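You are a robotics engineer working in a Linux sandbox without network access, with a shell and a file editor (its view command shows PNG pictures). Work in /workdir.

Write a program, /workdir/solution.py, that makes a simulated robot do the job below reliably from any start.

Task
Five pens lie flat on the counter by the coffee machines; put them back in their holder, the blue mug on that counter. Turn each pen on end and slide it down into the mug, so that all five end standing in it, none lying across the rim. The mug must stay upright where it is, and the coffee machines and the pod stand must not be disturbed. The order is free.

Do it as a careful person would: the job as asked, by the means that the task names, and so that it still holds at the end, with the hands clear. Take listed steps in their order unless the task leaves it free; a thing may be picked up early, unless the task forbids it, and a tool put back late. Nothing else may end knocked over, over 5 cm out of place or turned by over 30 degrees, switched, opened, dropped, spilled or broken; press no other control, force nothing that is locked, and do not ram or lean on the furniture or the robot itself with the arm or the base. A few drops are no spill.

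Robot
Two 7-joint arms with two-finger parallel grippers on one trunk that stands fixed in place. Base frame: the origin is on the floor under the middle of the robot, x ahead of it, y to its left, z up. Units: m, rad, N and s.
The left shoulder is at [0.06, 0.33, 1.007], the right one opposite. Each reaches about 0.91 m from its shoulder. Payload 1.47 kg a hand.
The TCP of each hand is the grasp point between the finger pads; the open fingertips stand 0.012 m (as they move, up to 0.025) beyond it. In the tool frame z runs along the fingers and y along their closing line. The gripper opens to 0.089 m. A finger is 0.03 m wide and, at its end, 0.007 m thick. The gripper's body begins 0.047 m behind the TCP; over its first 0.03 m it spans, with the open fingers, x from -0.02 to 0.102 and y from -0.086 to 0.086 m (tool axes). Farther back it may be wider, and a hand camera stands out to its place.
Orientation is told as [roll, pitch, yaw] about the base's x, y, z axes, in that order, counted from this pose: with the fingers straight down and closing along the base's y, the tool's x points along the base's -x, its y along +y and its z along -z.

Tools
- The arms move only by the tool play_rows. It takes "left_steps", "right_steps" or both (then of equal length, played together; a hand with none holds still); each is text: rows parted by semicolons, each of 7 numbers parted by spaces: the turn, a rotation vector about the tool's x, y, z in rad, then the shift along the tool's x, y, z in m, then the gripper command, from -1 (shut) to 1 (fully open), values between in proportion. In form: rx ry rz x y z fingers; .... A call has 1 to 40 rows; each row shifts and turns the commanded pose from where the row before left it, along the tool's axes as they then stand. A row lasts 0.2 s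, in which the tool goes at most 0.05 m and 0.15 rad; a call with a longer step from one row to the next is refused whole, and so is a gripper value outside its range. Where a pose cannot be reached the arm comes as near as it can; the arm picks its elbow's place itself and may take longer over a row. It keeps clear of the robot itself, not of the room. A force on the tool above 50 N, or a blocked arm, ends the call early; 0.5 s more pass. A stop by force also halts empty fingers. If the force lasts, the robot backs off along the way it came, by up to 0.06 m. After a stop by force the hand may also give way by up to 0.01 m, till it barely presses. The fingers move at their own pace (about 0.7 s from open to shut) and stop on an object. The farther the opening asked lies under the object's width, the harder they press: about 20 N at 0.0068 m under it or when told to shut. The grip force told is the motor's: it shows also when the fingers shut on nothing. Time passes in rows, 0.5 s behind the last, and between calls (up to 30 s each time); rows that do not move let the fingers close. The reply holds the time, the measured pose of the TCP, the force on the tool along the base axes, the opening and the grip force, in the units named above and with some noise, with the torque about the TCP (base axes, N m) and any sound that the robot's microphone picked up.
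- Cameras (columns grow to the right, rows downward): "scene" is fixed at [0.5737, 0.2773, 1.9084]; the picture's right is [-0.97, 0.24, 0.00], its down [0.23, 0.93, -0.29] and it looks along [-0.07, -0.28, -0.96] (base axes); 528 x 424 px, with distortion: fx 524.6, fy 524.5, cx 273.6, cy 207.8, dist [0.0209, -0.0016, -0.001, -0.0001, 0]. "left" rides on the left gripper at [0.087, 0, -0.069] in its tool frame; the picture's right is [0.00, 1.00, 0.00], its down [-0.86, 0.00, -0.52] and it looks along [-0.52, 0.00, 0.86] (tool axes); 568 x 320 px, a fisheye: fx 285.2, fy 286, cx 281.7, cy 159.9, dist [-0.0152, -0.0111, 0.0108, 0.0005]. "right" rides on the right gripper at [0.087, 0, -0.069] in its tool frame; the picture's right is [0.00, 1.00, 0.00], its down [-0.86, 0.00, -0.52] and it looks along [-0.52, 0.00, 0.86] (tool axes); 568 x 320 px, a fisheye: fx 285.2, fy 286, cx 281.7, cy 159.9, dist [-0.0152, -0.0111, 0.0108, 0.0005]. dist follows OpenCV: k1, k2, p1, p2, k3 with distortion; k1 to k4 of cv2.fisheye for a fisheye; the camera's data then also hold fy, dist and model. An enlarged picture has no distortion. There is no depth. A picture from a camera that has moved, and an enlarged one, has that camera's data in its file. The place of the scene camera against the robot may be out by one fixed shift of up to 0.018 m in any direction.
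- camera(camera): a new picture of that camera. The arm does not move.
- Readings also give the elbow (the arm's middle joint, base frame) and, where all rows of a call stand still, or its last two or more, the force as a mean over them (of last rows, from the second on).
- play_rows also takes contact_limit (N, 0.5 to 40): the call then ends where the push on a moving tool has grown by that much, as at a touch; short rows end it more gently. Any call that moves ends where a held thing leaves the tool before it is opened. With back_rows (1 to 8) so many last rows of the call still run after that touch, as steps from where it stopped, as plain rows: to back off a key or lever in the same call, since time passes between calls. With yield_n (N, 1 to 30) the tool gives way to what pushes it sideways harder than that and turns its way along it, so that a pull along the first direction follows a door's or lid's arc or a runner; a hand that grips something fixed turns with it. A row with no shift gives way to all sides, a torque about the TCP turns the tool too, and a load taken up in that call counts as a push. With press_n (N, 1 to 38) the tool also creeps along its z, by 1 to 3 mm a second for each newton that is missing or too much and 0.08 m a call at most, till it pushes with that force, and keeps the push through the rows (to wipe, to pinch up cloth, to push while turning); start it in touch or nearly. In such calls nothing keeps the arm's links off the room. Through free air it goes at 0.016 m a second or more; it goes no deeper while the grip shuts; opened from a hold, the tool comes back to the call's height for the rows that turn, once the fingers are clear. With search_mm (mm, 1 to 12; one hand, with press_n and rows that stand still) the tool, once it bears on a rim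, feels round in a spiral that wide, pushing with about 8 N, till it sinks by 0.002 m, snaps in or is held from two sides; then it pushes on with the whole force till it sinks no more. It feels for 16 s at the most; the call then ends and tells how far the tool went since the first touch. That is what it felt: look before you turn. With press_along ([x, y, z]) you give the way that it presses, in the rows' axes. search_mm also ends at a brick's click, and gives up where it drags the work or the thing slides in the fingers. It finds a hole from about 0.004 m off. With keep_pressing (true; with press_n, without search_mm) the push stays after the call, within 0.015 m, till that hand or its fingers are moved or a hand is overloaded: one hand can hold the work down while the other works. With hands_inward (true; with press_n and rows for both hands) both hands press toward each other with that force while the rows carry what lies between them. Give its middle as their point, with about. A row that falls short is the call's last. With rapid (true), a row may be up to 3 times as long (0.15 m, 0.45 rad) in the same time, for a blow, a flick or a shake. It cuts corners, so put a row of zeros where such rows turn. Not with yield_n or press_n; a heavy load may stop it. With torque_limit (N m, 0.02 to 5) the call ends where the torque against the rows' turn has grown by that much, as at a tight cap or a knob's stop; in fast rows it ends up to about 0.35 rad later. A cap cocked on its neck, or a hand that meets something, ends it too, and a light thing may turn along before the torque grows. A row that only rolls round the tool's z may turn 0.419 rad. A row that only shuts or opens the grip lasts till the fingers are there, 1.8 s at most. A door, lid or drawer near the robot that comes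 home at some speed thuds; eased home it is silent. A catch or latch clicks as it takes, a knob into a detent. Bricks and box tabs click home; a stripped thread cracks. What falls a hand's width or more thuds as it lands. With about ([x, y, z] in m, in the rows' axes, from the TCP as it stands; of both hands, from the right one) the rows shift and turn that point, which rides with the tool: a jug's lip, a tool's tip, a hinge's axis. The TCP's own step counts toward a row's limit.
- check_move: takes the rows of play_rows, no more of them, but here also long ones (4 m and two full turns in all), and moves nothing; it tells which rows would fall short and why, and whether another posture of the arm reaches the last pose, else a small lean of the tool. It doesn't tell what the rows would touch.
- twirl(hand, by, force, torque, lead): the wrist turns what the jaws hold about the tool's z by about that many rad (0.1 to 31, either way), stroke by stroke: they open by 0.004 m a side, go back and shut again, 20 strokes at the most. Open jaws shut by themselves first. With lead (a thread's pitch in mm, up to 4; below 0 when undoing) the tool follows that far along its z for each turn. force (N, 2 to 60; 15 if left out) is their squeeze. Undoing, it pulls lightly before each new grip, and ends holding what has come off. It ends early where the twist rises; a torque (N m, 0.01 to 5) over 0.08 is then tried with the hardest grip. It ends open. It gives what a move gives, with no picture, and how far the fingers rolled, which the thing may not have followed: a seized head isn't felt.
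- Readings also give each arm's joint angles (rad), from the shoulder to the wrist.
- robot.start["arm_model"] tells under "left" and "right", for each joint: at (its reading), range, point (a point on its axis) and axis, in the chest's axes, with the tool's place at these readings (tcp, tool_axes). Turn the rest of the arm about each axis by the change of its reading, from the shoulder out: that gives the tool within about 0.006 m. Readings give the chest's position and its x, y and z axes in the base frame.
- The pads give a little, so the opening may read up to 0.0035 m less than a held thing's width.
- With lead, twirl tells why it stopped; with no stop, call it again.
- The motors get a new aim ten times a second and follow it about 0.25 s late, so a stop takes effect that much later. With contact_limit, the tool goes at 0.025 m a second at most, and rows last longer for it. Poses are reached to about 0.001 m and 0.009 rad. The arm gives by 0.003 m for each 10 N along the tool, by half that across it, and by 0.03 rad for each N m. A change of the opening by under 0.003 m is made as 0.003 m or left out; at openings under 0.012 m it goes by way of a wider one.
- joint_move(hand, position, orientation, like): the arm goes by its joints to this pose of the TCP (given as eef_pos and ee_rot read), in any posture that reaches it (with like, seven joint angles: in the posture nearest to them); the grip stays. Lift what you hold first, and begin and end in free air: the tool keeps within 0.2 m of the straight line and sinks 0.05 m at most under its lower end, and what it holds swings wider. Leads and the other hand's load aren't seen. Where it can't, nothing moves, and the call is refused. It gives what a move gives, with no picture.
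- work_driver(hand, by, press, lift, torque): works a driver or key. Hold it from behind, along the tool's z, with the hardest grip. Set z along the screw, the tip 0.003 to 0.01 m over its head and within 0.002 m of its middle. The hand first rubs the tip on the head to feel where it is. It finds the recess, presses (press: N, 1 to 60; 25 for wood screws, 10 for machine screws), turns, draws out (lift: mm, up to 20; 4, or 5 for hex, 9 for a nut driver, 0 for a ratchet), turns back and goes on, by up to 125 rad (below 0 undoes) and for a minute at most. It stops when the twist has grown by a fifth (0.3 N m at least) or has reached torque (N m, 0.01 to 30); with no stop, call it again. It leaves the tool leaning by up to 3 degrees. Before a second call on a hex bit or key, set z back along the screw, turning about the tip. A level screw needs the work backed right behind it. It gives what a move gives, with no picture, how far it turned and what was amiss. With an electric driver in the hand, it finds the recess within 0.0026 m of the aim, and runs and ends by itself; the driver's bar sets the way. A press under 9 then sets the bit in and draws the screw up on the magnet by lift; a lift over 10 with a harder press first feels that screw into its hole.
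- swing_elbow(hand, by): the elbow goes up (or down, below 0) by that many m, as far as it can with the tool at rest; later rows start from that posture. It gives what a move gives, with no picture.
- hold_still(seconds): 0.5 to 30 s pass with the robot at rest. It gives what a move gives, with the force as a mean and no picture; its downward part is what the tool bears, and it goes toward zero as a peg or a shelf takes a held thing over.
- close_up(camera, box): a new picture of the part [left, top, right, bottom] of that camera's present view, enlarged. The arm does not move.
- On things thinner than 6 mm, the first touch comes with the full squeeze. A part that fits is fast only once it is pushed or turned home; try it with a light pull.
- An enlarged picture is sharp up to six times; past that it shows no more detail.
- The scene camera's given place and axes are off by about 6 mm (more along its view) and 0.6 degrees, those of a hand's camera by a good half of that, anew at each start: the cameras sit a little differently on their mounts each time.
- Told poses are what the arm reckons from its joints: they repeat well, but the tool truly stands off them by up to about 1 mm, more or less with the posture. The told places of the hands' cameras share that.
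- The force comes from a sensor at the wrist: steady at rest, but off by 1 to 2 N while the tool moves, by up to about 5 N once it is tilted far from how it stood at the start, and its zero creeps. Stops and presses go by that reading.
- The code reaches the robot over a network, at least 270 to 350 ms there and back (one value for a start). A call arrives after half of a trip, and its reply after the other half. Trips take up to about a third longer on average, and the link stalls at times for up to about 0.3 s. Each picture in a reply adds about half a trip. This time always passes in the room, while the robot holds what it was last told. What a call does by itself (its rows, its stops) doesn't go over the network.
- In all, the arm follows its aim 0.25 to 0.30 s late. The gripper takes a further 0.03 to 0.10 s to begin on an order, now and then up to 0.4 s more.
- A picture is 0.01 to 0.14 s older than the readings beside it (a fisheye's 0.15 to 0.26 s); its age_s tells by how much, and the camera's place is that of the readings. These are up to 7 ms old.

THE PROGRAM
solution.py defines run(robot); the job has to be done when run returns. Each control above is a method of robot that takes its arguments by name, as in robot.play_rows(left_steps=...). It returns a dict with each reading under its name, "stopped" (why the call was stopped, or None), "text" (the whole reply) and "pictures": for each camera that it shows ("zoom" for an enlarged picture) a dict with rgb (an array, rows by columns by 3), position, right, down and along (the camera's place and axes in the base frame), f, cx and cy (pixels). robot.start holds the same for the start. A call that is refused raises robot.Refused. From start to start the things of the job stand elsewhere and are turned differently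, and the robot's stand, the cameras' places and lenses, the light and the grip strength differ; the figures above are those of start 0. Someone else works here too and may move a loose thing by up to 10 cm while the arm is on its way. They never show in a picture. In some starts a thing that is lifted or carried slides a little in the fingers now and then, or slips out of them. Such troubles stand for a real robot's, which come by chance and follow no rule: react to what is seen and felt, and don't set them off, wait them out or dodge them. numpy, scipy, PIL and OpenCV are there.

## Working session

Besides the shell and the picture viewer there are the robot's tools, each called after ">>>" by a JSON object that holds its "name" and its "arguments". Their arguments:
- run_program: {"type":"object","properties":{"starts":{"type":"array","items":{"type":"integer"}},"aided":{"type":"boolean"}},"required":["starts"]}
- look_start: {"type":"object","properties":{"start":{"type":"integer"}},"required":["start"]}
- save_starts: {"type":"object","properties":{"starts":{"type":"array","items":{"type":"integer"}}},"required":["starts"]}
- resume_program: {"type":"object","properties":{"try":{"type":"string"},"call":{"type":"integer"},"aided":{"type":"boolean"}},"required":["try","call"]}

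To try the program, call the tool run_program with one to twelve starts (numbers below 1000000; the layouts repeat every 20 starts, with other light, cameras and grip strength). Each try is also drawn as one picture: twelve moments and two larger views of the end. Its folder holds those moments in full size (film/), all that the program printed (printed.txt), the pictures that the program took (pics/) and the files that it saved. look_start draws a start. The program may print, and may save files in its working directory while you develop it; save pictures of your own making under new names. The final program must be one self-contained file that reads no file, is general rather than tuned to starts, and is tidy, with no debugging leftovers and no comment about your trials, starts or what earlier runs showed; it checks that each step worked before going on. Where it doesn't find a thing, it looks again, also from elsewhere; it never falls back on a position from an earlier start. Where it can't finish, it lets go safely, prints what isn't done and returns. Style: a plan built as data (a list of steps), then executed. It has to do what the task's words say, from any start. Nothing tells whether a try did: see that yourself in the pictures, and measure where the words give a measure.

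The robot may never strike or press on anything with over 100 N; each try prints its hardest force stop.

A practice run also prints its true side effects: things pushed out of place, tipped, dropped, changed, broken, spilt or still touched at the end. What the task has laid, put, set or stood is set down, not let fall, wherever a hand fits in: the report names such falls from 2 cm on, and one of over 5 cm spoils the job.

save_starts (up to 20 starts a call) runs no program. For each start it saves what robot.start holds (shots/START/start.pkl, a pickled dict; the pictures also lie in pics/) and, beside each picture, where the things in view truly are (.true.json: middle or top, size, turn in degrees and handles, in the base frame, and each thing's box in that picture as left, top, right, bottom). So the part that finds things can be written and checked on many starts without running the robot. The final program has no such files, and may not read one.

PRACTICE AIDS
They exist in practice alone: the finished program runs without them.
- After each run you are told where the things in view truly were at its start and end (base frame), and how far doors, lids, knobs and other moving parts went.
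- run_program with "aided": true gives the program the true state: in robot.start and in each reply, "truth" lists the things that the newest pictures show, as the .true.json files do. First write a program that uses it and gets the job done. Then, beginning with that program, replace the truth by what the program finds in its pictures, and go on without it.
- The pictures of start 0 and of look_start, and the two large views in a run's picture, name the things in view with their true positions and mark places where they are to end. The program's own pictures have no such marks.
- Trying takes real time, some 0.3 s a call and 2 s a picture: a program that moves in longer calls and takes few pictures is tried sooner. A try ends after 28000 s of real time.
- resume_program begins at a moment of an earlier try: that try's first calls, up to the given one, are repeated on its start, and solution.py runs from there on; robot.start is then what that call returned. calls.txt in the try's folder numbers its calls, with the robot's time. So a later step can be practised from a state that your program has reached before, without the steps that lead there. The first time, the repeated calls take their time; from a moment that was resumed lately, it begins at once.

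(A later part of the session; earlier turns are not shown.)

```bash
cd /workdir/dev; cat p1_head.py p2_see.py
```

```text
"""Stand the five pens that lie on the counter in the blue mug.

Each pen is pinched near one end with the hand leaning along it, so that half a
roll of the wrist turns it on end. It is lowered till it touches the mug's floor
and let go leaning away from the robot, which keeps the near side free for the
next one. A pen that lies awkwardly is first laid where there is room for that.
"""
import itertools
from operator import itemgetter
from typing import NamedTuple

import cv2
import numpy as np
from numpy.lib.stride_tricks import sliding_window_view
from scipy import ndimage
from scipy.spatial.transform import Rotation

deg = np.radians
AHEAD, LEFT, UP = np.eye(3)

# Sizes in metres; heights are in the base frame.
COUNTER_Z, TRIM_WIDTH = 0.91, 0.018
PEN_COUNT, PEN_LENGTH, CAP_LENGTH, PEN_RADIUS = 5, 0.14, 0.04, 0.0055
PEN_Z = COUNTER_Z + PEN_RADIUS
MUG_RADIUS, MUG_BORE, HANDLE_REACH = 0.039, 0.035, 0.078
RIM_Z, MUG_FLOOR_Z = COUNTER_Z + 0.095, COUNTER_Z + 0.0055
OVER_PENS_Z = MUG_FLOOR_Z + PEN_LENGTH + 0.012

# What stands behind the pens, as boxes from the counter's front left corner.
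FIXTURES = [
    ((0.255, -0.29, 0.000), (0.55, 0.00, 0.035)),       # drip trays
    ((0.275, -0.29, 0.200), (0.55, 0.00, 0.340)),       # brewer heads
    ((0.380, -0.29, 0.000), (0.55, 0.00, 0.200)),       # brewer backs
    ((0.260, -0.14, 0.030), (0.40, 0.00, 0.190)),       # carafe
    ((0.210, -0.045, 0.04), (0.27, 0.00, 0.180)),       # carafe handle
    ((0.305, -0.51, 0.000), (0.52, -0.29, 0.350)),      # pod stand
    ((-0.02, 0.200, 0.000), (0.55, 0.22, 0.500)),       # side of the fridge
]
FREE_DEPTH, FREE_WIDTH = 0.28, 0.62     # the bare counter between that corner and the sink

SIDE = {"left": 1, "right": -1}
FULL_OPENING, PICK_OPENING, RELEASE_OPENING, SHUT = 0.089, 0.028, 0.021, 0.0
FINGER_CORNER = np.array([-0.015, 0.0, 0.0246])     # lowest point of a leaning hand, tool axes
ARM_REACH, WRIST_LENGTH, WRIST_OFFSET = 0.64, 0.247, 0.076
CARRY_Z, PARK_Z = 1.11, 1.2             # heights of the TCP
END_INSET = 0.018                       # how far from its end a pen is pinched to be turned
TILT = deg(9)                           # how far a pen leans when it is let go in the mug

# Where the pens' feet go, from the mug's axis, the farthest first; the last four are spares.
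FOOT_SPOTS = [(0.003, 0.007), (0.003, -0.007), (-0.010, 0.0), (-0.011, 0.014), (-0.011, -0.014),
              (-0.022, 0.0), (0.002, 0.021), (0.002, -0.021), (-0.019, 0.010)]
MOST_SETBACKS = 12


class Setback(Exception):
    """A step did not work out; the plan is made anew from a fresh look."""


# ---------------------------------------------------------------- geometry

class Pose(NamedTuple):
    pos: np.ndarray
    rot: np.ndarray

    def to_base(self, points):
        return np.asarray(points) @ self.rot.T + self.pos

    def to_tool(self, points):
        return (np.asarray(points) - self.pos) @ self.rot

    def shifted(self, by):
        return Pose(self.pos + by, self.rot)

    def at_height(self, z):
        return self.shifted((z - self.pos[2]) * UP)

    def rolled(self, angle):
        return Pose(self.pos, self.rot @ Rotation.from_rotvec([0, 0, angle]).as_matrix())

    def is_near(self, other, distance, angle):
        turn = Rotation.from_matrix(self.rot.T @ other.rot).magnitude()
        return np.linalg.norm(self.pos - other.pos) < distance and turn < angle


def unit(vector):
    return vector / np.linalg.norm(vector, axis=-1, keepdims=True)


def level(angle):
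    """Level unit vectors with the given headings."""
    return np.stack([np.cos(angle), np.sin(angle), np.zeros_like(angle)], axis=-1)


def heading_of(vector):
    return np.arctan2(vector[..., 1], vector[..., 0])


def wrap(angle):
    return (angle + np.pi) % (2 * np.pi) - np.pi


def with_z(point, z):
    return np.array([point[0], point[1], z])


def around(value, reach, step):
    return value + step * np.arange(-round(reach / step), round(reach / step) + 1)


def grid(xs, ys, zs):
    return np.stack(np.meshgrid(xs, ys, zs), axis=-1).reshape(-1, 3)


def leaning_hand(heading, lean):
    """Tool axes with the fingers leaning from straight down toward a heading, camera on top."""
    along = np.sin(lean) * level(heading) - np.cos(lean) * UP
    across = np.cos(lean) * level(heading) + np.sin(lean) * UP
    return np.column_stack([across, np.cross(along, across), along])


def interpolate(path, shift, turn):
    """The poses along a path, after its first, at most a shift and a turn apart."""
    poses = []
    for a, b in zip(path, path[1:]):
        rotvec = Rotation.from_matrix(a.rot.T @ b.rot).as_rotvec()
        count = int(np.ceil(max(np.linalg.norm(b.pos - a.pos) / shift, np.linalg.norm(rotvec) / turn, 1)))
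        shares = np.arange(1, count + 1)[:, None] / count
        poses += map(Pose, a.pos + shares * (b.pos - a.pos), a.rot @ Rotation.from_rotvec(shares * rotvec).as_matrix())
    return poses


def segment_distance(points, a, b):
    share = np.clip((points - a) @ (b - a) / ((b - a) @ (b - a)), 0, 1)
    return np.linalg.norm(points - a - share[..., None] * (b - a), axis=-1)


def pen_along(middle, axis):
    """A pen as its two ends, the capped one last."""
    return middle + np.outer([-PEN_LENGTH / 2, PEN_LENGTH / 2], axis)


def handle_line(middle, heading):
    """Points along the mug's handle."""
    bend = deg(np.linspace(-80, 80, 11))[:, None]
    reach = MUG_RADIUS + (HANDLE_REACH - MUG_RADIUS - 0.005) * np.sqrt(np.cos(bend))
    return middle + reach * level(heading) + (COUNTER_Z + 0.054 + 0.026 * np.sin(bend)) * UP


def mug_wall(middle, radius, rings):
    return np.vstack([middle + radius * level(deg(np.arange(0, 360, 10))) + z * UP
                      for z in np.linspace(COUNTER_Z, RIM_Z - 0.002, rings)])


def on_counter(place, corner):
    return -0.01 < place[0] - corner[0] < FREE_DEPTH and -0.08 < corner[1] - place[1] < FREE_WIDTH


# ---------------------------------------------------------------- seeing

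class View:
    """One picture, freed of its camera's colour cast, to be read at points of the room."""

    def __init__(self, picture, eye_error=(0, 0, 0)):
        self.camera = picture
        self.eye = np.add(picture["position"], eye_error)
        self.axes = np.array([picture[name] for name in ("right", "down", "along")])
        rgb = picture["rgb"].astype(np.float32)
        pale = rgb.min(axis=2)
        grey = np.median(rgb[pale >= np.percentile(pale, 60)], axis=0)
        self.colours = cv2.GaussianBlur(rgb / np.maximum(grey, 1), (0, 0), 0.6)

    def pixels(self, points):
        x, y, z = np.moveaxis(np.float32((points - self.eye) @ self.axes.T), -1, 0)
        off_axis = np.hypot(x, y) + 1e-9
        dist = self.camera.get("dist", np.zeros(4))
        if self.camera.get("model") == "fisheye":
            radius, terms = np.arctan2(off_axis, z), dist[:4]
        else:
            radius, terms = np.minimum(off_axis / np.maximum(z, 1e-3), 1.5), dist[:2]
        scale = radius * np.polyval(np.float32([*terms[::-1], 1]), radius ** 2) / off_axis
        return np.stack([self.camera["cx"] + self.camera["f"] * scale * x,
                         self.camera["cy"] + self.camera.get("fy", self.camera["f"]) * scale * y], axis=-1)

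    def hide(self, points):
        """Blank out the part of the picture that a convex body covers."""
        mask = np.zeros(self.colours.shape[:2], np.uint8)
        cv2.fillConvexPoly(mask, cv2.convexHull(np.int32(self.pixels(points).round())), 1)
        self.colours[mask > 0] = np.nan

    def read(self, points):
        """The colours at rows of points; not a number where nothing can be seen."""
        return cv2.remap(self.colours, np.float32(self.pixels(points)), None, cv2.INTER_LINEAR,
                         borderMode=cv2.BORDER_CONSTANT, borderValue=(np.nan,) * 3)

    def blueness(self, points):
        """About 1 on the mug's glaze and 0 on grey things."""
        red, green, blue = np.moveaxis(self.read(points), -1, 0)
        return np.clip((blue - np.maximum(red, green)) / (0.15 * blue + 0.2), 0, 1.2)

    def woodiness(self, points):
        """About 1 on the counter's wooden border and 0 on grey things."""
        red, _, blue = np.moveaxis(self.read(points), -1, 0)
        return np.clip((red - blue) / (0.4 * red + 0.05), 0, 1)


def mean_seen(values, axis, least=0.5):
    """The mean of what could be seen, drawn toward zero where that is under the least share."""
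    return np.nan_to_num(values).mean(axis) / np.maximum(np.isfinite(values).mean(axis), least)


def mount_error(sightings):
    """How far a hand's camera sits off its told place, by the outline of the wide open fingers."""
    outline = np.array([(0.015, 0.007, -0.003), (0.015, 0.007, 0.0097), (0.015, 0, 0.0097),
                        (-0.015, 0, 0.0097), (-0.015, 0, -0.013)]) + (0, FULL_OPENING / 2, 0)
    edge = np.vstack([np.linspace(a, b, 10)[1:-1] for a, b in zip(outline, outline[1:])])
    outward = np.repeat([(0, 1, 0), (0, 0, 1), (0, -0.7, 0.7), (-0.7, -0.7, 0)], 8, axis=0)
    edge, outward = (np.vstack([half, half * (1, -1, 1)]) for half in (edge, outward))
    error = np.zeros(3)
    for margin, reach, step in ((0.0015, 0.01, 0.001), (0.0006, 0.0012, 0.0003)):
        errors = grid(*(around(part, reach, step) for part in error))
        contrast = 0
        for view, pose in sightings:
            inside, outside = (view.read(pose.to_base(edge + way * margin * outward - errors[:, None])).mean(axis=2)
                               for way in (-1, 1))
            contrast += mean_seen((outside - inside) / (outside + inside + 0.1), 1)
        error = errors[contrast.argmax()]
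    return error


def find_corner(views):
    """The front left corner of the counter, where its two wooden borders meet, or None."""
    def border(outward, line, offsets):
        places = line + np.multiply.outer(offsets, outward)[:, None]
        rise = mean_seen(np.hstack([view.woodiness(places + 0.005 * outward) - view.woodiness(places - 0.005 * outward)
                                    for view in views]), 1, 0.2)
        return offsets[rise.argmax()], rise.max()

    back, front_fit = border(-AHEAD, grid([0], around(0, 0.2, 0.005), [COUNTER_Z]), -around(0.6, 0.25, 0.002))
    left, left_fit = border(LEFT, grid(around(0.13 - back, 0.07, 0.005), [0], [COUNTER_Z]), around(0.3, 0.25, 0.002))
    return np.array([-back - TRIM_WIDTH, left, COUNTER_Z]) if min(front_fit, left_fit) > 0.3 else None


def mug_match(view, middles, margin):
    """For a mug at each of these places: how much bluer its outline is inside than outside."""
    facing = heading_of(view.eye - middles)[:, None]
    near, far, sides = np.arange(-60, 61, 10), np.arange(90, 271, 10), np.tile([-85, 85], 8)
    heights = np.repeat(np.linspace(COUNTER_Z + 0.02, RIM_Z - 0.01, 8), 2)

    def blue(radius, angles, z):
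        return view.blueness(middles[:, None] + radius * level(facing + deg(angles)) + np.multiply.outer(z, UP))

    return mean_seen(np.hstack([
        blue(MUG_BORE + margin, near, RIM_Z) - blue(MUG_BORE - margin, near, RIM_Z),
        blue((MUG_BORE + MUG_RADIUS) / 2, far, RIM_Z)
        - (blue(MUG_BORE - margin, far, RIM_Z) + blue(MUG_RADIUS + margin, far, RIM_Z)) / 2,
        blue(MUG_RADIUS - margin, sides, heights) - blue(MUG_RADIUS + margin, sides, heights)]), 1, 0.6)


def locate_mug(view, near, reach):
    """Where a view shows the mug's axis within reach of a place, or None."""
    for margin, step in ((0.007, 0.005), (0.004, 0.0015), (0.0025, 0.0005)):
        middles = grid(around(near[0], reach, step), around(near[1], reach, step), [0])
        near, reach = middles[mug_match(view, middles, margin).argmax()], 2 * step
    LOG("mug", near, mug_match(view, near[None], 0.004)[0])
    return near if mug_match(view, near[None], 0.004)[0] > 0.3 else None


def find_handle(views, middle):
    """The heading of the mug's handle, in views that have the mug's body blanked out."""
    headings = deg(np.arange(0, 360, 3.0))
    lines = np.array([handle_line(middle, heading) for heading in headings])
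    return headings[sum(np.nansum(view.blueness(lines) - 0.4, axis=1) for view in views).argmax()]


def pen_match(view, middle, axis, side, alongs, acrosses):
    """The signs of a barrel, of a cap, and of a barrel too long, for pens at a grid of offsets.

    A barrel is a stripe paler than both its sides, a cap a dark one of another colour than they.
    """
    along_step, across_step = alongs[1] - alongs[0], acrosses[1] - acrosses[0]
    stations = np.arange(-PEN_LENGTH / 2 - 0.01, PEN_LENGTH / 2 - 1e-6, along_step) + along_step / 2
    lanes = around(0, 0.0095, across_step)
    line = middle + np.outer(alongs[0] + stations[0] + along_step * np.arange(len(alongs) + len(stations) - 1), axis)
    slant = unit(line - view.eye) @ axis        # seen aslant, the pen's skin lies farther along than its axis
    line += np.outer(0.8 * PEN_RADIUS * np.clip(slant / np.sqrt(1.001 - slant ** 2), -2, 2), axis)
    across = acrosses[0] + lanes[0] + across_step * np.arange(len(acrosses) + len(lanes) - 1)
    strip = np.log(view.read(line[:, None] + np.outer(across, side)) + 0.1)
    strip = sliding_window_view(strip, len(lanes), axis=1)
    inner, *sides = (strip[..., where].mean(axis=-1) for where in (abs(lanes) < 0.0042, lanes > 0.0065, lanes < -0.0065))
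    pale = inner.min(axis=-1)
    barrel = np.minimum(np.tanh((pale - np.min(sides, axis=-1)).min(axis=0) / 0.12), (pale + 0.7) / 0.3)
    cap = np.minimum(np.tanh(np.linalg.norm(inner - sides, axis=-1).min(axis=0) / 0.5), (-0.25 - pale) / 0.3)
    beyond, on_cap = stations < -PEN_LENGTH / 2, stations > PEN_LENGTH / 2 - CAP_LENGTH
    return [mean_seen(sliding_window_view(np.maximum(signs, -0.3), len(stations), axis=0)[..., where], -1, 0.6)
            for signs, where in ((barrel, ~beyond & ~on_cap), (cap, on_cap), (barrel, beyond))]


def lying_matches(view, middle, headings, reach, steps):
    """Scores, middles and headings of the lying pens that a view suggests around a middle."""
    alongs, acrosses = around(0, reach, steps[0]), around(0, reach, steps[1])
    for heading in headings:
        axis, side = level(heading), level(heading + np.pi / 2)
        barrel, cap, beyond = pen_match(view, middle, axis, side, alongs, acrosses)
        score = (barrel + cap + np.minimum(barrel, cap)) / 3 - 0.1 * np.maximum(beyond, 0)
        for i, j in np.argwhere((score > 0.3) & (score == ndimage.maximum_filter(score, 7))):
            yield score[i, j], middle + alongs[i] * axis + acrosses[j] * side, heading


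def refine_pen(view, pen, reach, swing):
    """The score and the ends of the lying pen that fits best near a given one; no fit scores 0."""
    score, middle, heading = 0, pen.mean(axis=0), heading_of(pen[1] - pen[0])
    for turn, steps in ((deg(2), (0.002, 0.001)), (deg(0.5), (0.001, 0.0005))):
        score, middle, heading = max(lying_matches(view, middle, around(heading, swing, turn), reach, steps),
                                     key=itemgetter(0), default=(0, middle, heading))
        reach, swing = 0.004, turn
    return score, pen_along(middle, level(heading))


def distinct(finds, margin):
    """Of scored pens, the best one at each place."""
    kept = []
    for score, pen in sorted(finds, key=itemgetter(0), reverse=True):
        if all((segment_distance(np.linspace(*pen, 15), *other) < margin).mean() < 0.6 for _, other in kept):
            kept.append((score, pen))
    return kept


def find_pens(view, corner):
    """The scores and the ends of the pens that a view shows lying on the counter."""
    middle = with_z(corner + (FREE_DEPTH / 2, -FREE_WIDTH / 2, 0), PEN_Z)
    matches = lying_matches(view, middle, deg(np.arange(0, 360, 4.0)), 0.38, (0.005, 0.002))
    finds = [(score, pen_along(place, level(heading))) for score, place, heading in matches if on_counter(place, corner)]
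    return [refine_pen(view, pen, 0.006, deg(4)) for _, pen in distinct(finds, 0.012)[:10]]


def held_pen(view, pose, grasp, held):
    """A held pen's ends in the tool's axes, after any turn between the pads; None if not seen."""
    pinch = held[0] + grasp.inset * unit(held[1] - held[0])
    finds = []
    for angle in deg(np.arange(-8, 30, 0.5)):
        turned = pinch + Rotation.from_rotvec([0, -angle, 0]).apply(held - pinch)
        ends = pose.to_base(turned)
        barrel, cap, beyond = pen_match(view, ends.mean(axis=0), grasp.sense * unit(ends[1] - ends[0]), pose.rot[:, 1],
                                        np.array([0, 0.001]), around(0, 0.002, 0.001))
        score = 0.7 * barrel + 0.3 * cap if grasp.sense > 0 else barrel - 0.25 * beyond
        finds.append((score[0].max() - 0.05 * abs(angle), turned))
    score, turned = max(finds, key=itemgetter(0))
    LOG("held", score, np.degrees(np.arctan2(*(turned[1] - turned[0])[[2, 0]]) - np.arctan2(*(held[1] - held[0])[[2, 0]])))
    return turned if score > 0.4 else None
```

```bash
cd /workdir/dev; cat p3_room.py; echo ------; cat old_p3.py
```

```text
# ---------------------------------------------------------------- clearance

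def hand_boxes(opening):
    """The hand as boxes, by their lowest and highest corners in the tool's axes."""
    half = opening / 2
    return np.array([
        [(-0.015, half, -0.020), (0.015, half + 0.013, 0.025)],                 # fingers
        [(-0.015, -half - 0.013, -0.020), (0.015, -half, 0.025)],
        [(-0.015, -half - 0.032, -0.035), (0.015, half + 0.032, -0.014)],       # links
        [(-0.012, -half - 0.056, -0.070), (0.012, half + 0.056, -0.030)],       # knuckles
        [(-0.022, -0.057, -0.090), (0.037, 0.057, -0.046)],                     # body
        [(-0.038, -0.057, -0.160), (0.040, 0.057, -0.090)],
        [(-0.056, -0.021, -0.122), (-0.030, 0.021, -0.078)],
        [(0.035, -0.020, -0.125), (0.117, 0.020, -0.060)],                      # camera
        [(-0.050, -0.050, -0.300), (0.050, 0.050, -0.160)],                     # wrist
    ])


def box_surface(low, high, spacing):
    points = grid(*(np.linspace(a, b, int((b - a) / spacing) + 2) for a, b in zip(low, high)))
    return points[(np.isclose(points, low) | np.isclose(points, high)).any(axis=1)]


def balls(points, radius):
    return np.column_stack([points, np.full(len(points), radius)])


def pen_balls(pens):
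    return np.vstack([np.empty((0, 4))] + [balls(np.linspace(*pen, 20), PEN_RADIUS) for pen in pens])


def pen_tops(middle):
    """Points that bound what may stick out of the mug."""
    arc = level(deg(np.arange(-80, 81, 10)))
    return np.vstack([middle + 0.04 * arc + (RIM_Z + 0.02) * UP, middle + 0.048 * arc + (RIM_Z + 0.045) * UP])


def solid_balls(scene, hand):
    """All that a hand must keep clear of, but for the lying pens."""
    other = park_pose(other_hand(hand))
    return np.vstack([
        balls(mug_wall(scene.mug, MUG_RADIUS - 0.002, 8), 0.002),
        balls(handle_line(scene.mug, scene.handle), 0.008),
        *([balls(pen_tops(scene.mug), PEN_RADIUS)] if scene.standing else []),
        *(balls(scene.corner + box_surface(*box, 0.025), 0.008) for box in FIXTURES),
        *(balls(other.to_base(box_surface(*box, 0.04)), 0.03) for box in hand_boxes(PICK_OPENING))])


def is_clear(path, opening, obstacles, margin, held=None):
    """Whether the hand stays a margin away from the obstacle balls, and its pen out of them."""
    low, high = np.moveaxis(hand_boxes(opening), 1, 0)
    for pose in [path[0], *interpolate(path, 0.012, 0.15)]:
        points = pose.to_tool(obstacles[:, :3])
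        near = (np.abs(points - (0.03, 0, -0.08)) < (0.15, 0.13, 0.27)).all(axis=1)
        points, radii = points[near], obstacles[near, 3]
        gaps = np.linalg.norm(points[:, None] - np.clip(points[:, None], low, high), axis=2)
        if (gaps < radii[:, None] + margin).any():
            return False
        if held is not None and (segment_distance(points, *held) < radii + PEN_RADIUS / 2).any():
            return False
    return True


def other_hand(hand):
    return "right" if hand == "left" else "left"


def shoulder(hand):
    return np.array([0.06, 0.33 * SIDE[hand], 1.007])


def within_reach(hand, pose):
    """A quick test of the distance from shoulder to wrist, ahead of asking the robot."""
    along = pose.rot[:, 2]
    wrist = pose.pos - WRIST_LENGTH * along - shoulder(hand)
    beside = np.linalg.norm(wrist - (wrist @ along) * along)
    return np.hypot(wrist @ along, beside - WRIST_OFFSET) < ARM_REACH


def park_pose(hand):
    """Clear of the counter and of the other arm's work, with the camera on the counter."""
    return Pose(np.array([0.45, 0.28 * SIDE[hand], PARK_Z]), leaning_hand(-SIDE[hand] * deg(18), deg(48)))


# ---------------------------------------------------------------- planning

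class Scene(NamedTuple):
    corner: np.ndarray      # the counter's front left corner
    mug: np.ndarray         # a point of the mug's axis, at height zero
    handle: float           # the heading of its handle
    pens: list              # the lying pens, each as its two ends
    standing: int           # how many pens are in the mug


class Grasp(NamedTuple):
    hand: str
    sense: int              # 1 where the fingers point toward the cap, -1 where away from it
    inset: float            # from the pen's end behind the fingers to the pinch
    lean: float             # of the fingers, from straight down
    skew: float             # of the hand's heading against the pen's; shutting takes it out

    def pose(self, pen):
        """The hand with its fingers on the counter on both sides of a pen."""
        axis = self.sense * unit(pen[1] - pen[0])
        rot = leaning_hand(heading_of(axis) + self.skew, self.lean)
        pinch = pen.mean(axis=0) + (self.inset - PEN_LENGTH / 2) * axis
        return Pose(with_z(pinch, COUNTER_Z) - rot @ FINGER_CORNER, rot)

    def held(self):
        """The pinched pen's ends in the tool's axes, the one ahead of the fingers last."""
        sin, cos = np.sin(self.lean), np.cos(self.lean)
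        pinch = FINGER_CORNER + PEN_RADIUS * np.array([sin, 0, -cos])
        return pinch + np.outer([-self.inset, PEN_LENGTH - self.inset], [cos, 0, sin])

    def cost(self, pen):
        pose = self.pose(pen)
        twist = wrap(heading_of(pose.rot[:, 2]) - heading_of(pose.pos - shoulder(self.hand)))
        return abs(twist) + 2 * abs(self.lean - deg(45)) + 3 * abs(self.skew)


class Transfer(NamedTuple):
    """How one pen is taken up and carried."""
    pen: np.ndarray
    grasp: Grasp
    lift: list              # shifts of the hand from where it pinched, up to the carrying height
    carry: list             # poses from there on


class Step(NamedTuple):
    action: str             # a method of Job
    subject: object


TURNING_GRASPS = [Grasp(*choice) for choice in itertools.product(
    SIDE, (1, -1), [END_INSET], deg([45, 40, 50]), deg([0, 15, -15, 30, -30]))]
SHIFTING_GRASPS = [Grasp(*choice) for choice in itertools.product(
    SIDE, (1, -1), (END_INSET, 0.045, 0.07, 0.095, 0.12), deg([45, 30, 15]), deg([0, 15, -15, 30, -30]))]


def turning_heading(hand, mug):
    """The hand's heading toward the mug, as it leaves the wrist room for half a roll."""
    return heading_of(mug - shoulder(hand)) + SIDE[hand] * deg(15)


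def on_end(hand, mug, held, foot, tilt):
    """The rolled hand, with its pen's foot at a place and the top tilted away from the hand."""
    axis = held[1] - held[0]
    lean = np.pi / 2 - tilt - np.arctan2(axis[2], axis[0])
    rot = leaning_hand(turning_heading(hand, mug), lean) * (-1, -1, 1)
    return Pose(foot - rot @ held[1], rot)


def without(pens, pen):
    return [other for other in pens if other is not pen]


def turning_path(scene, grasp):
    """The poses beside the mug by which the hand rolls its pen on end and raises it."""
    hand, side = grasp.hand, SIDE[grasp.hand]
    spot = np.array([scene.corner[0] + 0.09, scene.mug[1] + 0.18 * side, CARRY_Z])
    start = Pose(spot, leaning_hand(turning_heading(hand, scene.mug), grasp.lean))
    raised = on_end(hand, scene.mug, grasp.held(), with_z(spot, OVER_PENS_Z), 0)
    return [start, start.rolled(side * np.pi / 2), start.rolled(side * np.pi), raised]


def lifts(scene, pose):
    """Ways up from a pinch: in from the counter's edge first, or out from under something."""
    inward = max(scene.corner[0] + 0.05 - pose.pos[0], 0) * AHEAD
    for rise, slide in [(0.025, inward), (0.025, 0 * inward), *((0.004, 0.06 * level(deg(a))) for a in range(0, 360, 45))]:
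        yield [rise * UP, rise * UP + slide, (CARRY_Z - pose.pos[2]) * UP + slide]


def ways_up(scene, pens, grasps, margin):
    """The transfers, so far without a carry, that take up one of these pens; the easiest first."""
    solids = {hand: solid_balls(scene, hand) for hand in SIDE}
    for grasp, pen in sorted(itertools.product(grasps, pens), key=lambda pair: pair[0].cost(pair[1])):
        pose, solid, lying = grasp.pose(pen), solids[grasp.hand], pen_balls(without(scene.pens, pen))
        descent = [pose, pose.at_height(CARRY_Z)]
        if (pose.rot[0, 2] > -0.2 and all(within_reach(grasp.hand, end) for end in descent)
                and is_clear([pose], PICK_OPENING, lying, margin / 2, grasp.held() if grasp.skew else None)
                and is_clear(descent, PICK_OPENING, solid, margin)):
            for lift in lifts(scene, pose):
                if is_clear([pose, *map(pose.shifted, lift)], 2 * PEN_RADIUS, solid, margin, grasp.held()):
                    yield Transfer(pen, grasp, lift, [])
                    break


def free_places(scene, transfer):
    """Poses in which a hand can lay its pen where it is easy to take; nearest to that hand first."""
    grasp, others = transfer.grasp, without(scene.pens, transfer.pen)
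    obstacles = np.vstack([solid_balls(scene, grasp.hand), pen_balls(others)])
    middles = grid(scene.corner[0] + np.array([0.11, 0.14]), scene.corner[1] - np.arange(0.07, 0.54, 0.02), [PEN_Z])
    handy = scene.mug[1] + 0.18 * SIDE[grasp.hand]
    for middle in sorted(middles, key=lambda middle: abs(middle[1] - handy)):
        pen = pen_along(middle, grasp.sense * AHEAD)
        place = grasp._replace(skew=0).pose(pen)
        if (all(segment_distance(np.linspace(*pen, 15), *other).min() > 0.04 for other in others)
                and np.linalg.norm((middle - scene.mug)[:2]) > 0.15
                and is_clear([place, place.at_height(CARRY_Z)], PICK_OPENING, obstacles, 0.015, grasp.held())):
            yield place, pen


def next_steps(scene, is_feasible):
    """The steps for one pen, into the mug or else to a better place, and the scene they leave."""
    for margin in (0.008, 0.003):
        for transfer in ways_up(scene, scene.pens, TURNING_GRASPS, margin):
            grasp = transfer.grasp
            transfer = transfer._replace(carry=turning_path(scene, grasp))
            entry = [on_end(grasp.hand, scene.mug, grasp.held(), with_z(scene.mug, z), tilt)
                     for z, tilt in ((OVER_PENS_Z, 0), (RIM_Z, TILT), (MUG_FLOOR_Z, TILT))]
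            if is_feasible(scene, transfer, entry):
                after = scene._replace(pens=without(scene.pens, transfer.pen), standing=scene.standing + 1)
                return [Step(action, transfer) for action in ("pinch", "carry", "aim", "stand", "withdraw")], after
        for transfer in ways_up(scene, scene.pens, SHIFTING_GRASPS, margin):
            for place, pen in itertools.islice(free_places(scene, transfer), 1):
                transfer = transfer._replace(carry=[place.at_height(CARRY_Z), place.shifted(0.03 * UP)])
                if is_feasible(scene, transfer, [place]):
                    after = scene._replace(pens=without(scene.pens, transfer.pen) + [pen])
                    return [Step(action, transfer) for action in ("pinch", "carry", "lay", "withdraw")], after
    return [], scene


def make_plan(scene, is_feasible):
    """The list of steps that clears the counter of pens, as far as ways are found."""
    plan = []
    for _ in range(2 * len(scene.pens)):
        steps, scene = next_steps(scene, is_feasible)
        if not steps:
            break
        plan += [*steps, Step("check", scene)]
    return plan
------
# ---------------------------------------------------------------- clearance

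def hand_boxes(opening):
    """The hand as boxes (middles, half sizes) in the tool's axes."""
    half = opening / 2
    spans = np.array([
        [(-0.015, half, -0.020), (0.015, half + 0.013, 0.025)],                 # fingers
        [(-0.015, -half - 0.013, -0.020), (0.015, -half, 0.025)],
        [(-0.015, -half - 0.032, -0.035), (0.015, half + 0.032, -0.014)],       # links
        [(-0.012, -half - 0.056, -0.070), (0.012, half + 0.056, -0.030)],       # knuckles
        [(-0.022, -0.057, -0.090), (0.037, 0.057, -0.046)],                     # body
        [(-0.038, -0.057, -0.160), (0.040, 0.057, -0.090)],
        [(-0.056, -0.021, -0.122), (-0.030, 0.021, -0.078)],
        [(0.035, -0.020, -0.125), (0.117, 0.020, -0.060)],                      # camera
        [(-0.050, -0.050, -0.300), (0.050, 0.050, -0.160)],                     # wrist
    ])
    return spans.mean(axis=1), (spans[:, 1] - spans[:, 0]) / 2


def box_surface(low, high, spacing):
    axes = [np.linspace(a, b, int((b - a) / spacing) + 2) for a, b in zip(low, high)]
    points = np.stack(np.meshgrid(*axes), axis=-1).reshape(-1, 3)
    return points[(np.isclose(points, low) | np.isclose(points, high)).any(axis=1)]


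def balls(points, radius):
    return np.column_stack([points, np.full(len(points), radius)])


def pen_balls(pens):
    return np.vstack([np.empty((0, 4))] + [balls(np.linspace(*pen, 20), PEN_RADIUS) for pen in pens])


def mug_balls(mug):
    ring = mug.middle + 0.037 * level(deg(np.arange(0, 360, 10)))
    wall = np.vstack([ring + z * UP for z in np.linspace(COUNTER_Z + 0.005, RIM_Z - 0.002, 8)])
    return np.vstack([balls(wall, 0.002), balls(handle_line(mug.middle, mug.handle), 0.008)])


def fixture_balls(corner):
    return balls(np.vstack([box_surface(corner + low, corner + high, 0.025) for low, high in FIXTURES]), 0.008)


def clearance(path, opening, obstacles, held=None):
    """The least gap along a path between obstacle balls and the hand, with the pen it may hold."""
    middles, halves = hand_boxes(opening)
    least = 0.05
    for pose in [path[0]] + interpolate(path, 0.015, 0.15):
        points = pose.to_tool(obstacles[:, :3])
        near = (np.abs(points - (0.03, 0, -0.08)) < (0.17, 0.13, 0.27)).all(axis=1)
        if near.any():
            points, radii = points[near], obstacles[near, 3]
            outside = np.maximum(np.abs(points[:, None] - middles) - halves, 0)
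            least = min(least, (np.linalg.norm(outside, axis=2).min(axis=1) - radii).min())
            if held is not None:
                least = min(least, (segment_distance(points, *held) - radii).min() - PEN_RADIUS)
        if least < 0:
            break
    return least


def shoulder(hand):
    return np.array([0.06, 0.33 * SIDE[hand], 1.007])


def within_reach(hand, pose):
    """A quick test of the distance from shoulder to wrist, ahead of asking the robot."""
    along = pose.rot[:, 2]
    wrist = pose.pos - WRIST_LENGTH * along - shoulder(hand)
    beside = np.linalg.norm(wrist - (wrist @ along) * along)
    return np.hypot(wrist @ along, beside - WRIST_OFFSET) < ARM_REACH


# ---------------------------------------------------------------- the arms

class Arm:
    """One arm and its gripper, moved along paths of poses."""

    LEVEL = np.diag([-1.0, 1.0, -1.0])      # the tool's axes at roll, pitch and yaw zero

    def __init__(self, robot, hand):
        self.robot, self.hand, self.side = robot, hand, SIDE[hand]
        self.opening = FULL_OPENING
        self.read(robot.start)

    def read(self, reply):
        turn = Rotation.from_euler("xyz", reply[self.hand + "_ee_rot"]).as_matrix()
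        self.pose = Pose(np.array(reply[self.hand + "_eef_pos"]), turn @ self.LEVEL)
        self.width = reply[self.hand + "_gripper_width"]
        self.joints = np.array(reply[self.hand + "_joint angles"])
        self.stopped = reply["stopped"]

    def steps(self, poses):
        rows = [[*Rotation.from_matrix(a.rot.T @ b.rot).as_rotvec(), *a.to_tool(b.pos),
                 2 * self.opening / FULL_OPENING - 1] for a, b in zip(poses, poses[1:])]
        return {self.hand + "_steps": "; ".join(" ".join(f"{v:.5f}" for v in row) for row in rows)}

    def can_follow(self, path):
        """Whether the robot says that the arm gets along this path from where it is."""
        try:
            text = self.robot.check_move(**self.steps([self.pose, *path]))["text"]
        except self.robot.Refused:
            return False
        LOG("check", self.hand, text)
        return "fall short" not in text

    def play(self, path, speed=0.15, **options):
        """Follow a path, perhaps only till something stops the arm; tell whether it got through."""
        poses = [self.pose] + interpolate([self.pose, *path], 0.2 * speed, min(0.14, speed))
        for first in range(0, len(poses) - 1, 40):
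            self.read(self.robot.play_rows(**self.steps(poses[first:first + 41]), **options))
            LOG("play", self.hand, self.pose.pos, self.joints, self.width, self.stopped)
            if self.stopped:
                return False
        return True

    def move(self, path, speed=0.15):
        """Follow a path through free air to its end."""
        if not self.play(path, speed):
            raise Setback(f"the {self.hand} arm was {self.stopped}")
        if not self.is_at(path[-1]):
            raise Setback(f"the {self.hand} arm fell short")

    def feel(self, path, force, speed=0.025):
        """Follow a path slowly; tell whether a touch ended it."""
        return not self.play(path, speed, contact_limit=force)

    def is_at(self, pose):
        turn = Rotation.from_matrix(self.pose.rot.T @ pose.rot).magnitude()
        return np.linalg.norm(self.pose.pos - pose.pos) < 0.005 and turn < 0.04

    def grip(self, opening):
        self.opening = opening
        self.read(self.robot.play_rows(**self.steps([self.pose, self.pose])))

    def holds_pen(self):
        return self.opening == SHUT and 0.006 < self.width < 0.015

    def swing_to(self, pose):
        """Go to a pose in free air by the joints, ending with the elbow up and the wrist unwound."""
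        try:
            self.read(self.robot.joint_move(
                hand=self.hand, position=pose.pos.tolist(), like=[0.1, -0.3, 0.1, 2.0, -0.3, 0.6, 0.4],
                orientation=Rotation.from_matrix(pose.rot @ self.LEVEL).as_euler("xyz").tolist()))
        except self.robot.Refused as refusal:
            raise Setback(f"the {self.hand} arm can't swing back: {refusal}")
        LOG("swing", self.hand, self.pose.pos, self.joints, self.stopped)
        if not self.is_at(pose):
            raise Setback(f"the {self.hand} arm did not swing all the way")
```

```bash
cd /workdir/dev; cat e5.py; cat t_plan.py; cat data.py; ls /workdir/runs
```

```text
import pickle
class Mug(NamedTuple):
    middle: np.ndarray
    handle: float
def handle_line(middle, angle):
    profile=np.array([(0.045,0.079),(0.055,0.079),(0.065,0.077),(0.072,0.07),(0.073,0.06),(0.073,0.05),(0.072,0.04),(0.065,0.031),(0.055,0.029),(0.045,0.029)])
    return middle+profile[:,:1]*level(angle)+(COUNTER_Z+profile[:,1:])*UP
import builtins
_f=open('log.txt','w')
def print(*a): builtins.print(*a,file=_f,flush=True)
def LOG(*a):
    print(*[np.round(x,3) if isinstance(x,np.ndarray) else (x[:110] if isinstance(x,str) else x) for x in a])
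def run(robot):
    arms={h:Arm(robot,h) for h in SIDE}; data=[]
    for a in arms.values():
        def rd(r,a=a,orig=a.read):
            orig(r); now={}
            for o in r.get('truth',[]):
                if o['name'].endswith('pen') or 'blue mug' in o['name']:
                    if a.opening==SHUT and o['name'].endswith('pen') and np.linalg.norm(o['centre']-a.pose.pos)<0.09 and a.width>0.005:
                        print('   T',r['clock'],o['name'],np.round(a.pose.to_tool(o['centre'])*1000),o['tilt'],r[a.hand+'_finger_force'])
                    if 'mug' in o['name']: print('   M',r['clock'],o['centre'],o['yaw'])
        a.read=rd
    def snap(cam,tag,**extra):
        r=robot.camera(camera=cam); data.append(dict(tag=tag,cam=cam,pic=r['pictures'][cam],truth=r['truth'],poses={h:tuple(a.pose) for h,a in arms.items()},**extra)); return r['truth']
    def parse(T):
        m=[o for o in T if 'blue mug' in o['name']]
        mug=Mug(with_z(np.array(m[0]['centre'])-0.0195*level(deg(m[0]['yaw'])),0),deg(m[0]['yaw'])) if m else None
        return mug,[o for o in T if o['name'].endswith('pen')]
    def brief(T): return [(o['name'][:3],*o['centre'],o['yaw'],o['tilt']) for o in T if o['name'].endswith('pen') or 'blue mug' in o['name']]
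    def survey(h): return Pose(np.array([0.55,0.22*SIDE[h],1.17]),leaning_hand(-SIDE[h]*deg(10),deg(45)))
    def watch(h,mug):
        hd=-SIDE[h]*deg(55); return Pose(mug.middle-0.29*level(hd)+1.15*UP,leaning_hand(hd,deg(80)))
    mug,pens=parse(robot.start['truth']); corner=with_z([o for o in pens if 'red' in o['name']][0]['centre'],COUNTER_Z)+(-0.16,0.19,0)
    print('T0',brief(robot.start['truth']))
    for h,a in arms.items(): a.swing_to(survey(h)); a.grip(PICK_OPENING)
    k=0; standing=[]
    for attempt in range(8):
      try:
        T=snap('scene','survey'); print('SURVEY',brief(T)); mug,pens=parse(T)
        if attempt==0:
            for h in SIDE: snap(h,'survey')
        lying=[o for o in pens if abs(o['centre'][2]-0.915)<0.003]
        k=sum(o['centre'][2]>0.96 for o in pens)
        ends=lambda o: np.array([np.array(o['centre'])+s*0.07*level(deg(o['yaw']-90)) for s in (1,-1)])
        best=None
        for o in lying:
            obst=np.vstack([mug_balls(mug),fixture_balls(corner),pen_balls(standing+[ends(q) for q in lying if q is not o])])
            e=ends(o)
            for h,(a,b),lean in itertools.product(SIDE,(e,e[::-1]),(45,40,35,50)):
                hd=heading_of(b-a); R=leaning_hand(hd,deg(lean)); g=Pose(with_z(a+0.018*unit(b-a),COUNTER_Z)-R@FINGER_CORNER,R)
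                rad=heading_of(g.pos-shoulder(h)); cost=abs(wrap(hd-rad))+abs(lean-45)*0.02+(0.6 if h=='right' else 0)
                if abs(wrap(hd-rad))>1.7 or (best and cost>best[0]) or not within_reach(h,g.at_height(1.1)): continue
                if clearance([g.at_height(1.1),g],PICK_OPENING,obst)>0.006: best=(cost,h,g,o,a,b,lean)
        if not best: print('NO GRASP',len(lying)); break
        _,h,g,o,ea,eb,lean=best; arm=arms[h]; other=arms['left' if h=='right' else 'right']
        if not other.is_at(watch(other.hand,mug)): other.move([watch(other.hand,mug)])
        arm.can_follow([g.at_height(1.1),g])
        arm.move([g.at_height(1.1)])
        def still(T): 
            m,ps=parse(T); return any(np.allclose(q['centre'],o['centre'],atol=0.003) for q in ps) and (m is None or np.allclose(m.middle,mug.middle,atol=0.003))
        T=snap(h,'hover')
        if not still(T): print('MOVED hover',brief(T)); raise Setback('moved')
        arm.move([g.shifted(0.012*UP)],0.08); T=snap(h,'low')
        if not still(T): print('MOVED low',brief(T)); raise Setback('moved')
        arm.feel([g.shifted(-0.004*UP)],3,0.012); arm.move([arm.pose.shifted(0.0008*UP)]); arm.grip(SHUT)
        P=arm.pose; held=P.to_tool([with_z(ea,PEN_Z),with_z(eb,PEN_Z)]); held[:,1]=0
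        def inhand(tag):
            T=snap(h,tag,held=held); mid=arm.pose.to_base(held.mean(0)); ps=parse(T)[1]
            q=min(ps,key=lambda q:np.linalg.norm(q['centre']-mid)) if ps else None
            print('INHAND',tag,np.round(arm.pose.rot.T@(q['centre']-mid),4) if q else None,q and q['tilt'],q and q['yaw'],arm.width); return T
        inhand('gripped')
        if not arm.holds_pen(): raise Setback('empty')
        R=leaning_hand(heading_of(mug.middle-shoulder(h))+arm.side*deg(15),deg(lean))
        spot=np.array([corner[0]+0.11,mug.middle[1]+arm.side*0.17,1.2])
        low=Pose(with_z(spot-(0.04,0,0),P.pos[2]+0.03),P.rot)
        turn=Pose(spot,R)
        arm.move([P.shifted(0.03*UP),Pose(with_z([max(P.pos[0],corner[0]+0.06),P.pos[1]],P.pos[2]+0.03),P.rot) if h=='right' else P.shifted(0.05*UP)],0.08)
        arm.move([arm.pose.at_height(1.12),turn],0.12); inhand('lifted')
        arm.move([turn.rolled(arm.side*np.pi/2),turn.rolled(arm.side*np.pi)])
        axis=arm.pose.rot@unit(held[1]-held[0]); fix=np.cross(axis,-UP)
        R=arm.pose.turned(unit(fix)*np.arccos(-axis[2]),arm.pose.pos).rot
        u=level(deg([0,72,-72,144,-144][k])); foot=mug.middle+FOOT_RING*u
        over=Pose(with_z(foot,OVER_PENS_Z)-R@held[1],R)
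        arm.move([over],0.1); inhand('over'); T=snap(other.hand,'watch',held=held,holder=h)
        m,_=parse(T)
        if np.linalg.norm(m.middle-mug.middle)>0.003:
            print('MOVED mug over',brief(T)); mug=m; foot=mug.middle+FOOT_RING*u; over=Pose(with_z(foot,OVER_PENS_Z)-R@held[1],R); arm.move([over],0.1)
        arm.feel([over.shifted((RIM_Z-0.02-OVER_PENS_Z)*UP)],2.5); inhand('entered')
        if not arm.holds_pen(): raise Setback('lost')
        arm.feel([over.shifted((MUG_FLOOR_Z-0.008-OVER_PENS_Z)*UP)],2.5); f=arm.pose.to_base(held[1]); print('FOOT',f)
        if arm.holds_pen():
            arm.play([arm.pose.turned(deg(7)*np.cross(UP,u),f).shifted(0.0005*UP)],0.05); standing.append(arm.pose.to_base(held))
        arm.grip(RELEASE_OPENING)
        arm.move([arm.pose.shifted(0.05*UP-0.015*arm.pose.rot[:,2]),arm.pose.shifted(0.1*UP-0.08*arm.pose.rot[:,2])],0.08)
        arm.opening=PICK_OPENING
        back=Pose(survey(h).pos,arm.pose.rot); arm.move([back]); arm.swing_to(survey(h)); snap(h,'after'); snap(other.hand,'after')
      except Setback as e:
        print('SETBACK',e,'pen',k)
        arm.opening=PICK_OPENING; arm.play([arm.pose.at_height(max(1.17,arm.pose.pos[2])),Pose(survey(h).pos,arm.pose.rot)]); arm.swing_to(survey(h)); snap(h,'after')
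    for d in data: d['pic']['rgb']=cv2.imencode('.png',d['pic']['rgb'])[1]
    pickle.dump(data,open('data.pkl','wb'))
for f in('p1_head.py','p2_see.py','p3_room.py'): exec(open(f).read())
import json,time,sys
def truth_scene(k):
    T=json.load(open(f'../shots/{k}/pics/000_scene.true.json')); T=T if isinstance(T,list) else T.get('things',T)
    for c in('left','right'):
        U=json.load(open(f'../shots/{k}/pics/000_{c}.true.json')); U=U if isinstance(U,list) else U.get('things',U); T=T+U
    red=[o for o in T if o['name']=='red pen'][0]; m=[o for o in T if 'blue mug' in o['name']][0]
    corner=with_z(red['centre'],COUNTER_Z)+(-0.16,0.19,0); o=corner-(0.575,0.31,0.91)
    pens=[pen_along(o+(0.735,y,PEN_Z),AHEAD) for y in(0.12,0.18,0.24)]+[pen_along(o+(0.625,y,PEN_Z),-AHEAD) for y in(-0.158,-0.218)]
    return Scene(corner,with_z(np.array(m['centre'])-0.0195*level(deg(m['yaw'])),0),deg(m['yaw']),pens,0)
why=[]
def feas(scene,t,last):
    g=t.grasp; pose=g.pose(t.pen); path=[pose.shifted(t.lift[-1]),*t.carry]
    ok=is_clear(path,2*PEN_RADIUS,solid_balls(scene,g.hand),0.008,g.held()); r=all(within_reach(g.hand,p) for p in path+last)
    if not(ok and r): why.append('c' if not ok else 'r')
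    return ok and r
def show(plan):
    out=[]
    for a,b in zip(plan,plan[2:]):
        if a.action=='pinch':
            g=a.subject.grasp; out.append('%s%s y%.2f'%('SHIFT ' if b.action=='lay' else '',g.hand[0],a.subject.pen.mean(0)[1])+(' in%.0f'%(g.inset*1000) if g.inset!=END_INSET else '')+(' L%.0f'%np.degrees(g.lean) if abs(g.lean-deg(45))>1e-6 else '')+(' S%.0f'%np.degrees(g.skew) if g.skew else ''))
    return ' | '.join(out)
if __name__=='__main__':
  for k in range(20):
    s=truth_scene(k); t=time.time(); why.clear(); plan=make_plan(s,feas)
    print(k,np.round(s.mug[:2],3),round(np.degrees(s.handle)),'%.1fs'%(time.time()-t),len(plan[-1].subject.pens),show(plan),''.join(why))
import pickle, glob, cv2, numpy as np
def load(run):
    D=pickle.load(open(f'/workdir/runs/{run}/data.pkl','rb'))
    for d in D: d['pic']['rgb']=cv2.imdecode(d['pic']['rgb'],1)
    return D
RUNS=['007_start1']+[f'009_start{k}' for k in (2,4,9,11,12,15)]
def mont(ims,cols,w,path='/workdir/m0.png'):
    ims=[cv2.resize(i,(w,int(i.shape[0]*w/i.shape[1])),interpolation=cv2.INTER_AREA if i.shape[1]>w else cv2.INTER_LINEAR) for i in ims]
    ims=[i if i.ndim==3 else np.dstack([i]*3) for i in ims]
    h=max(i.shape[0] for i in ims); rows=-(-len(ims)//cols); M=np.zeros((rows*h,cols*w,3),np.uint8)
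    for k,i in enumerate(ims): M[k//cols*h:k//cols*h+i.shape[0],k%cols*w:(k%cols+1)*w]=i
    cv2.imwrite(path,M[:,:,::-1])
002_start3
003_start0
004_start0
005_start0
006_start0
007_start1
008_start1
008_start2
008_start3
009_start11
009_start12
009_start15
009_start2
009_start4
009_start9
```

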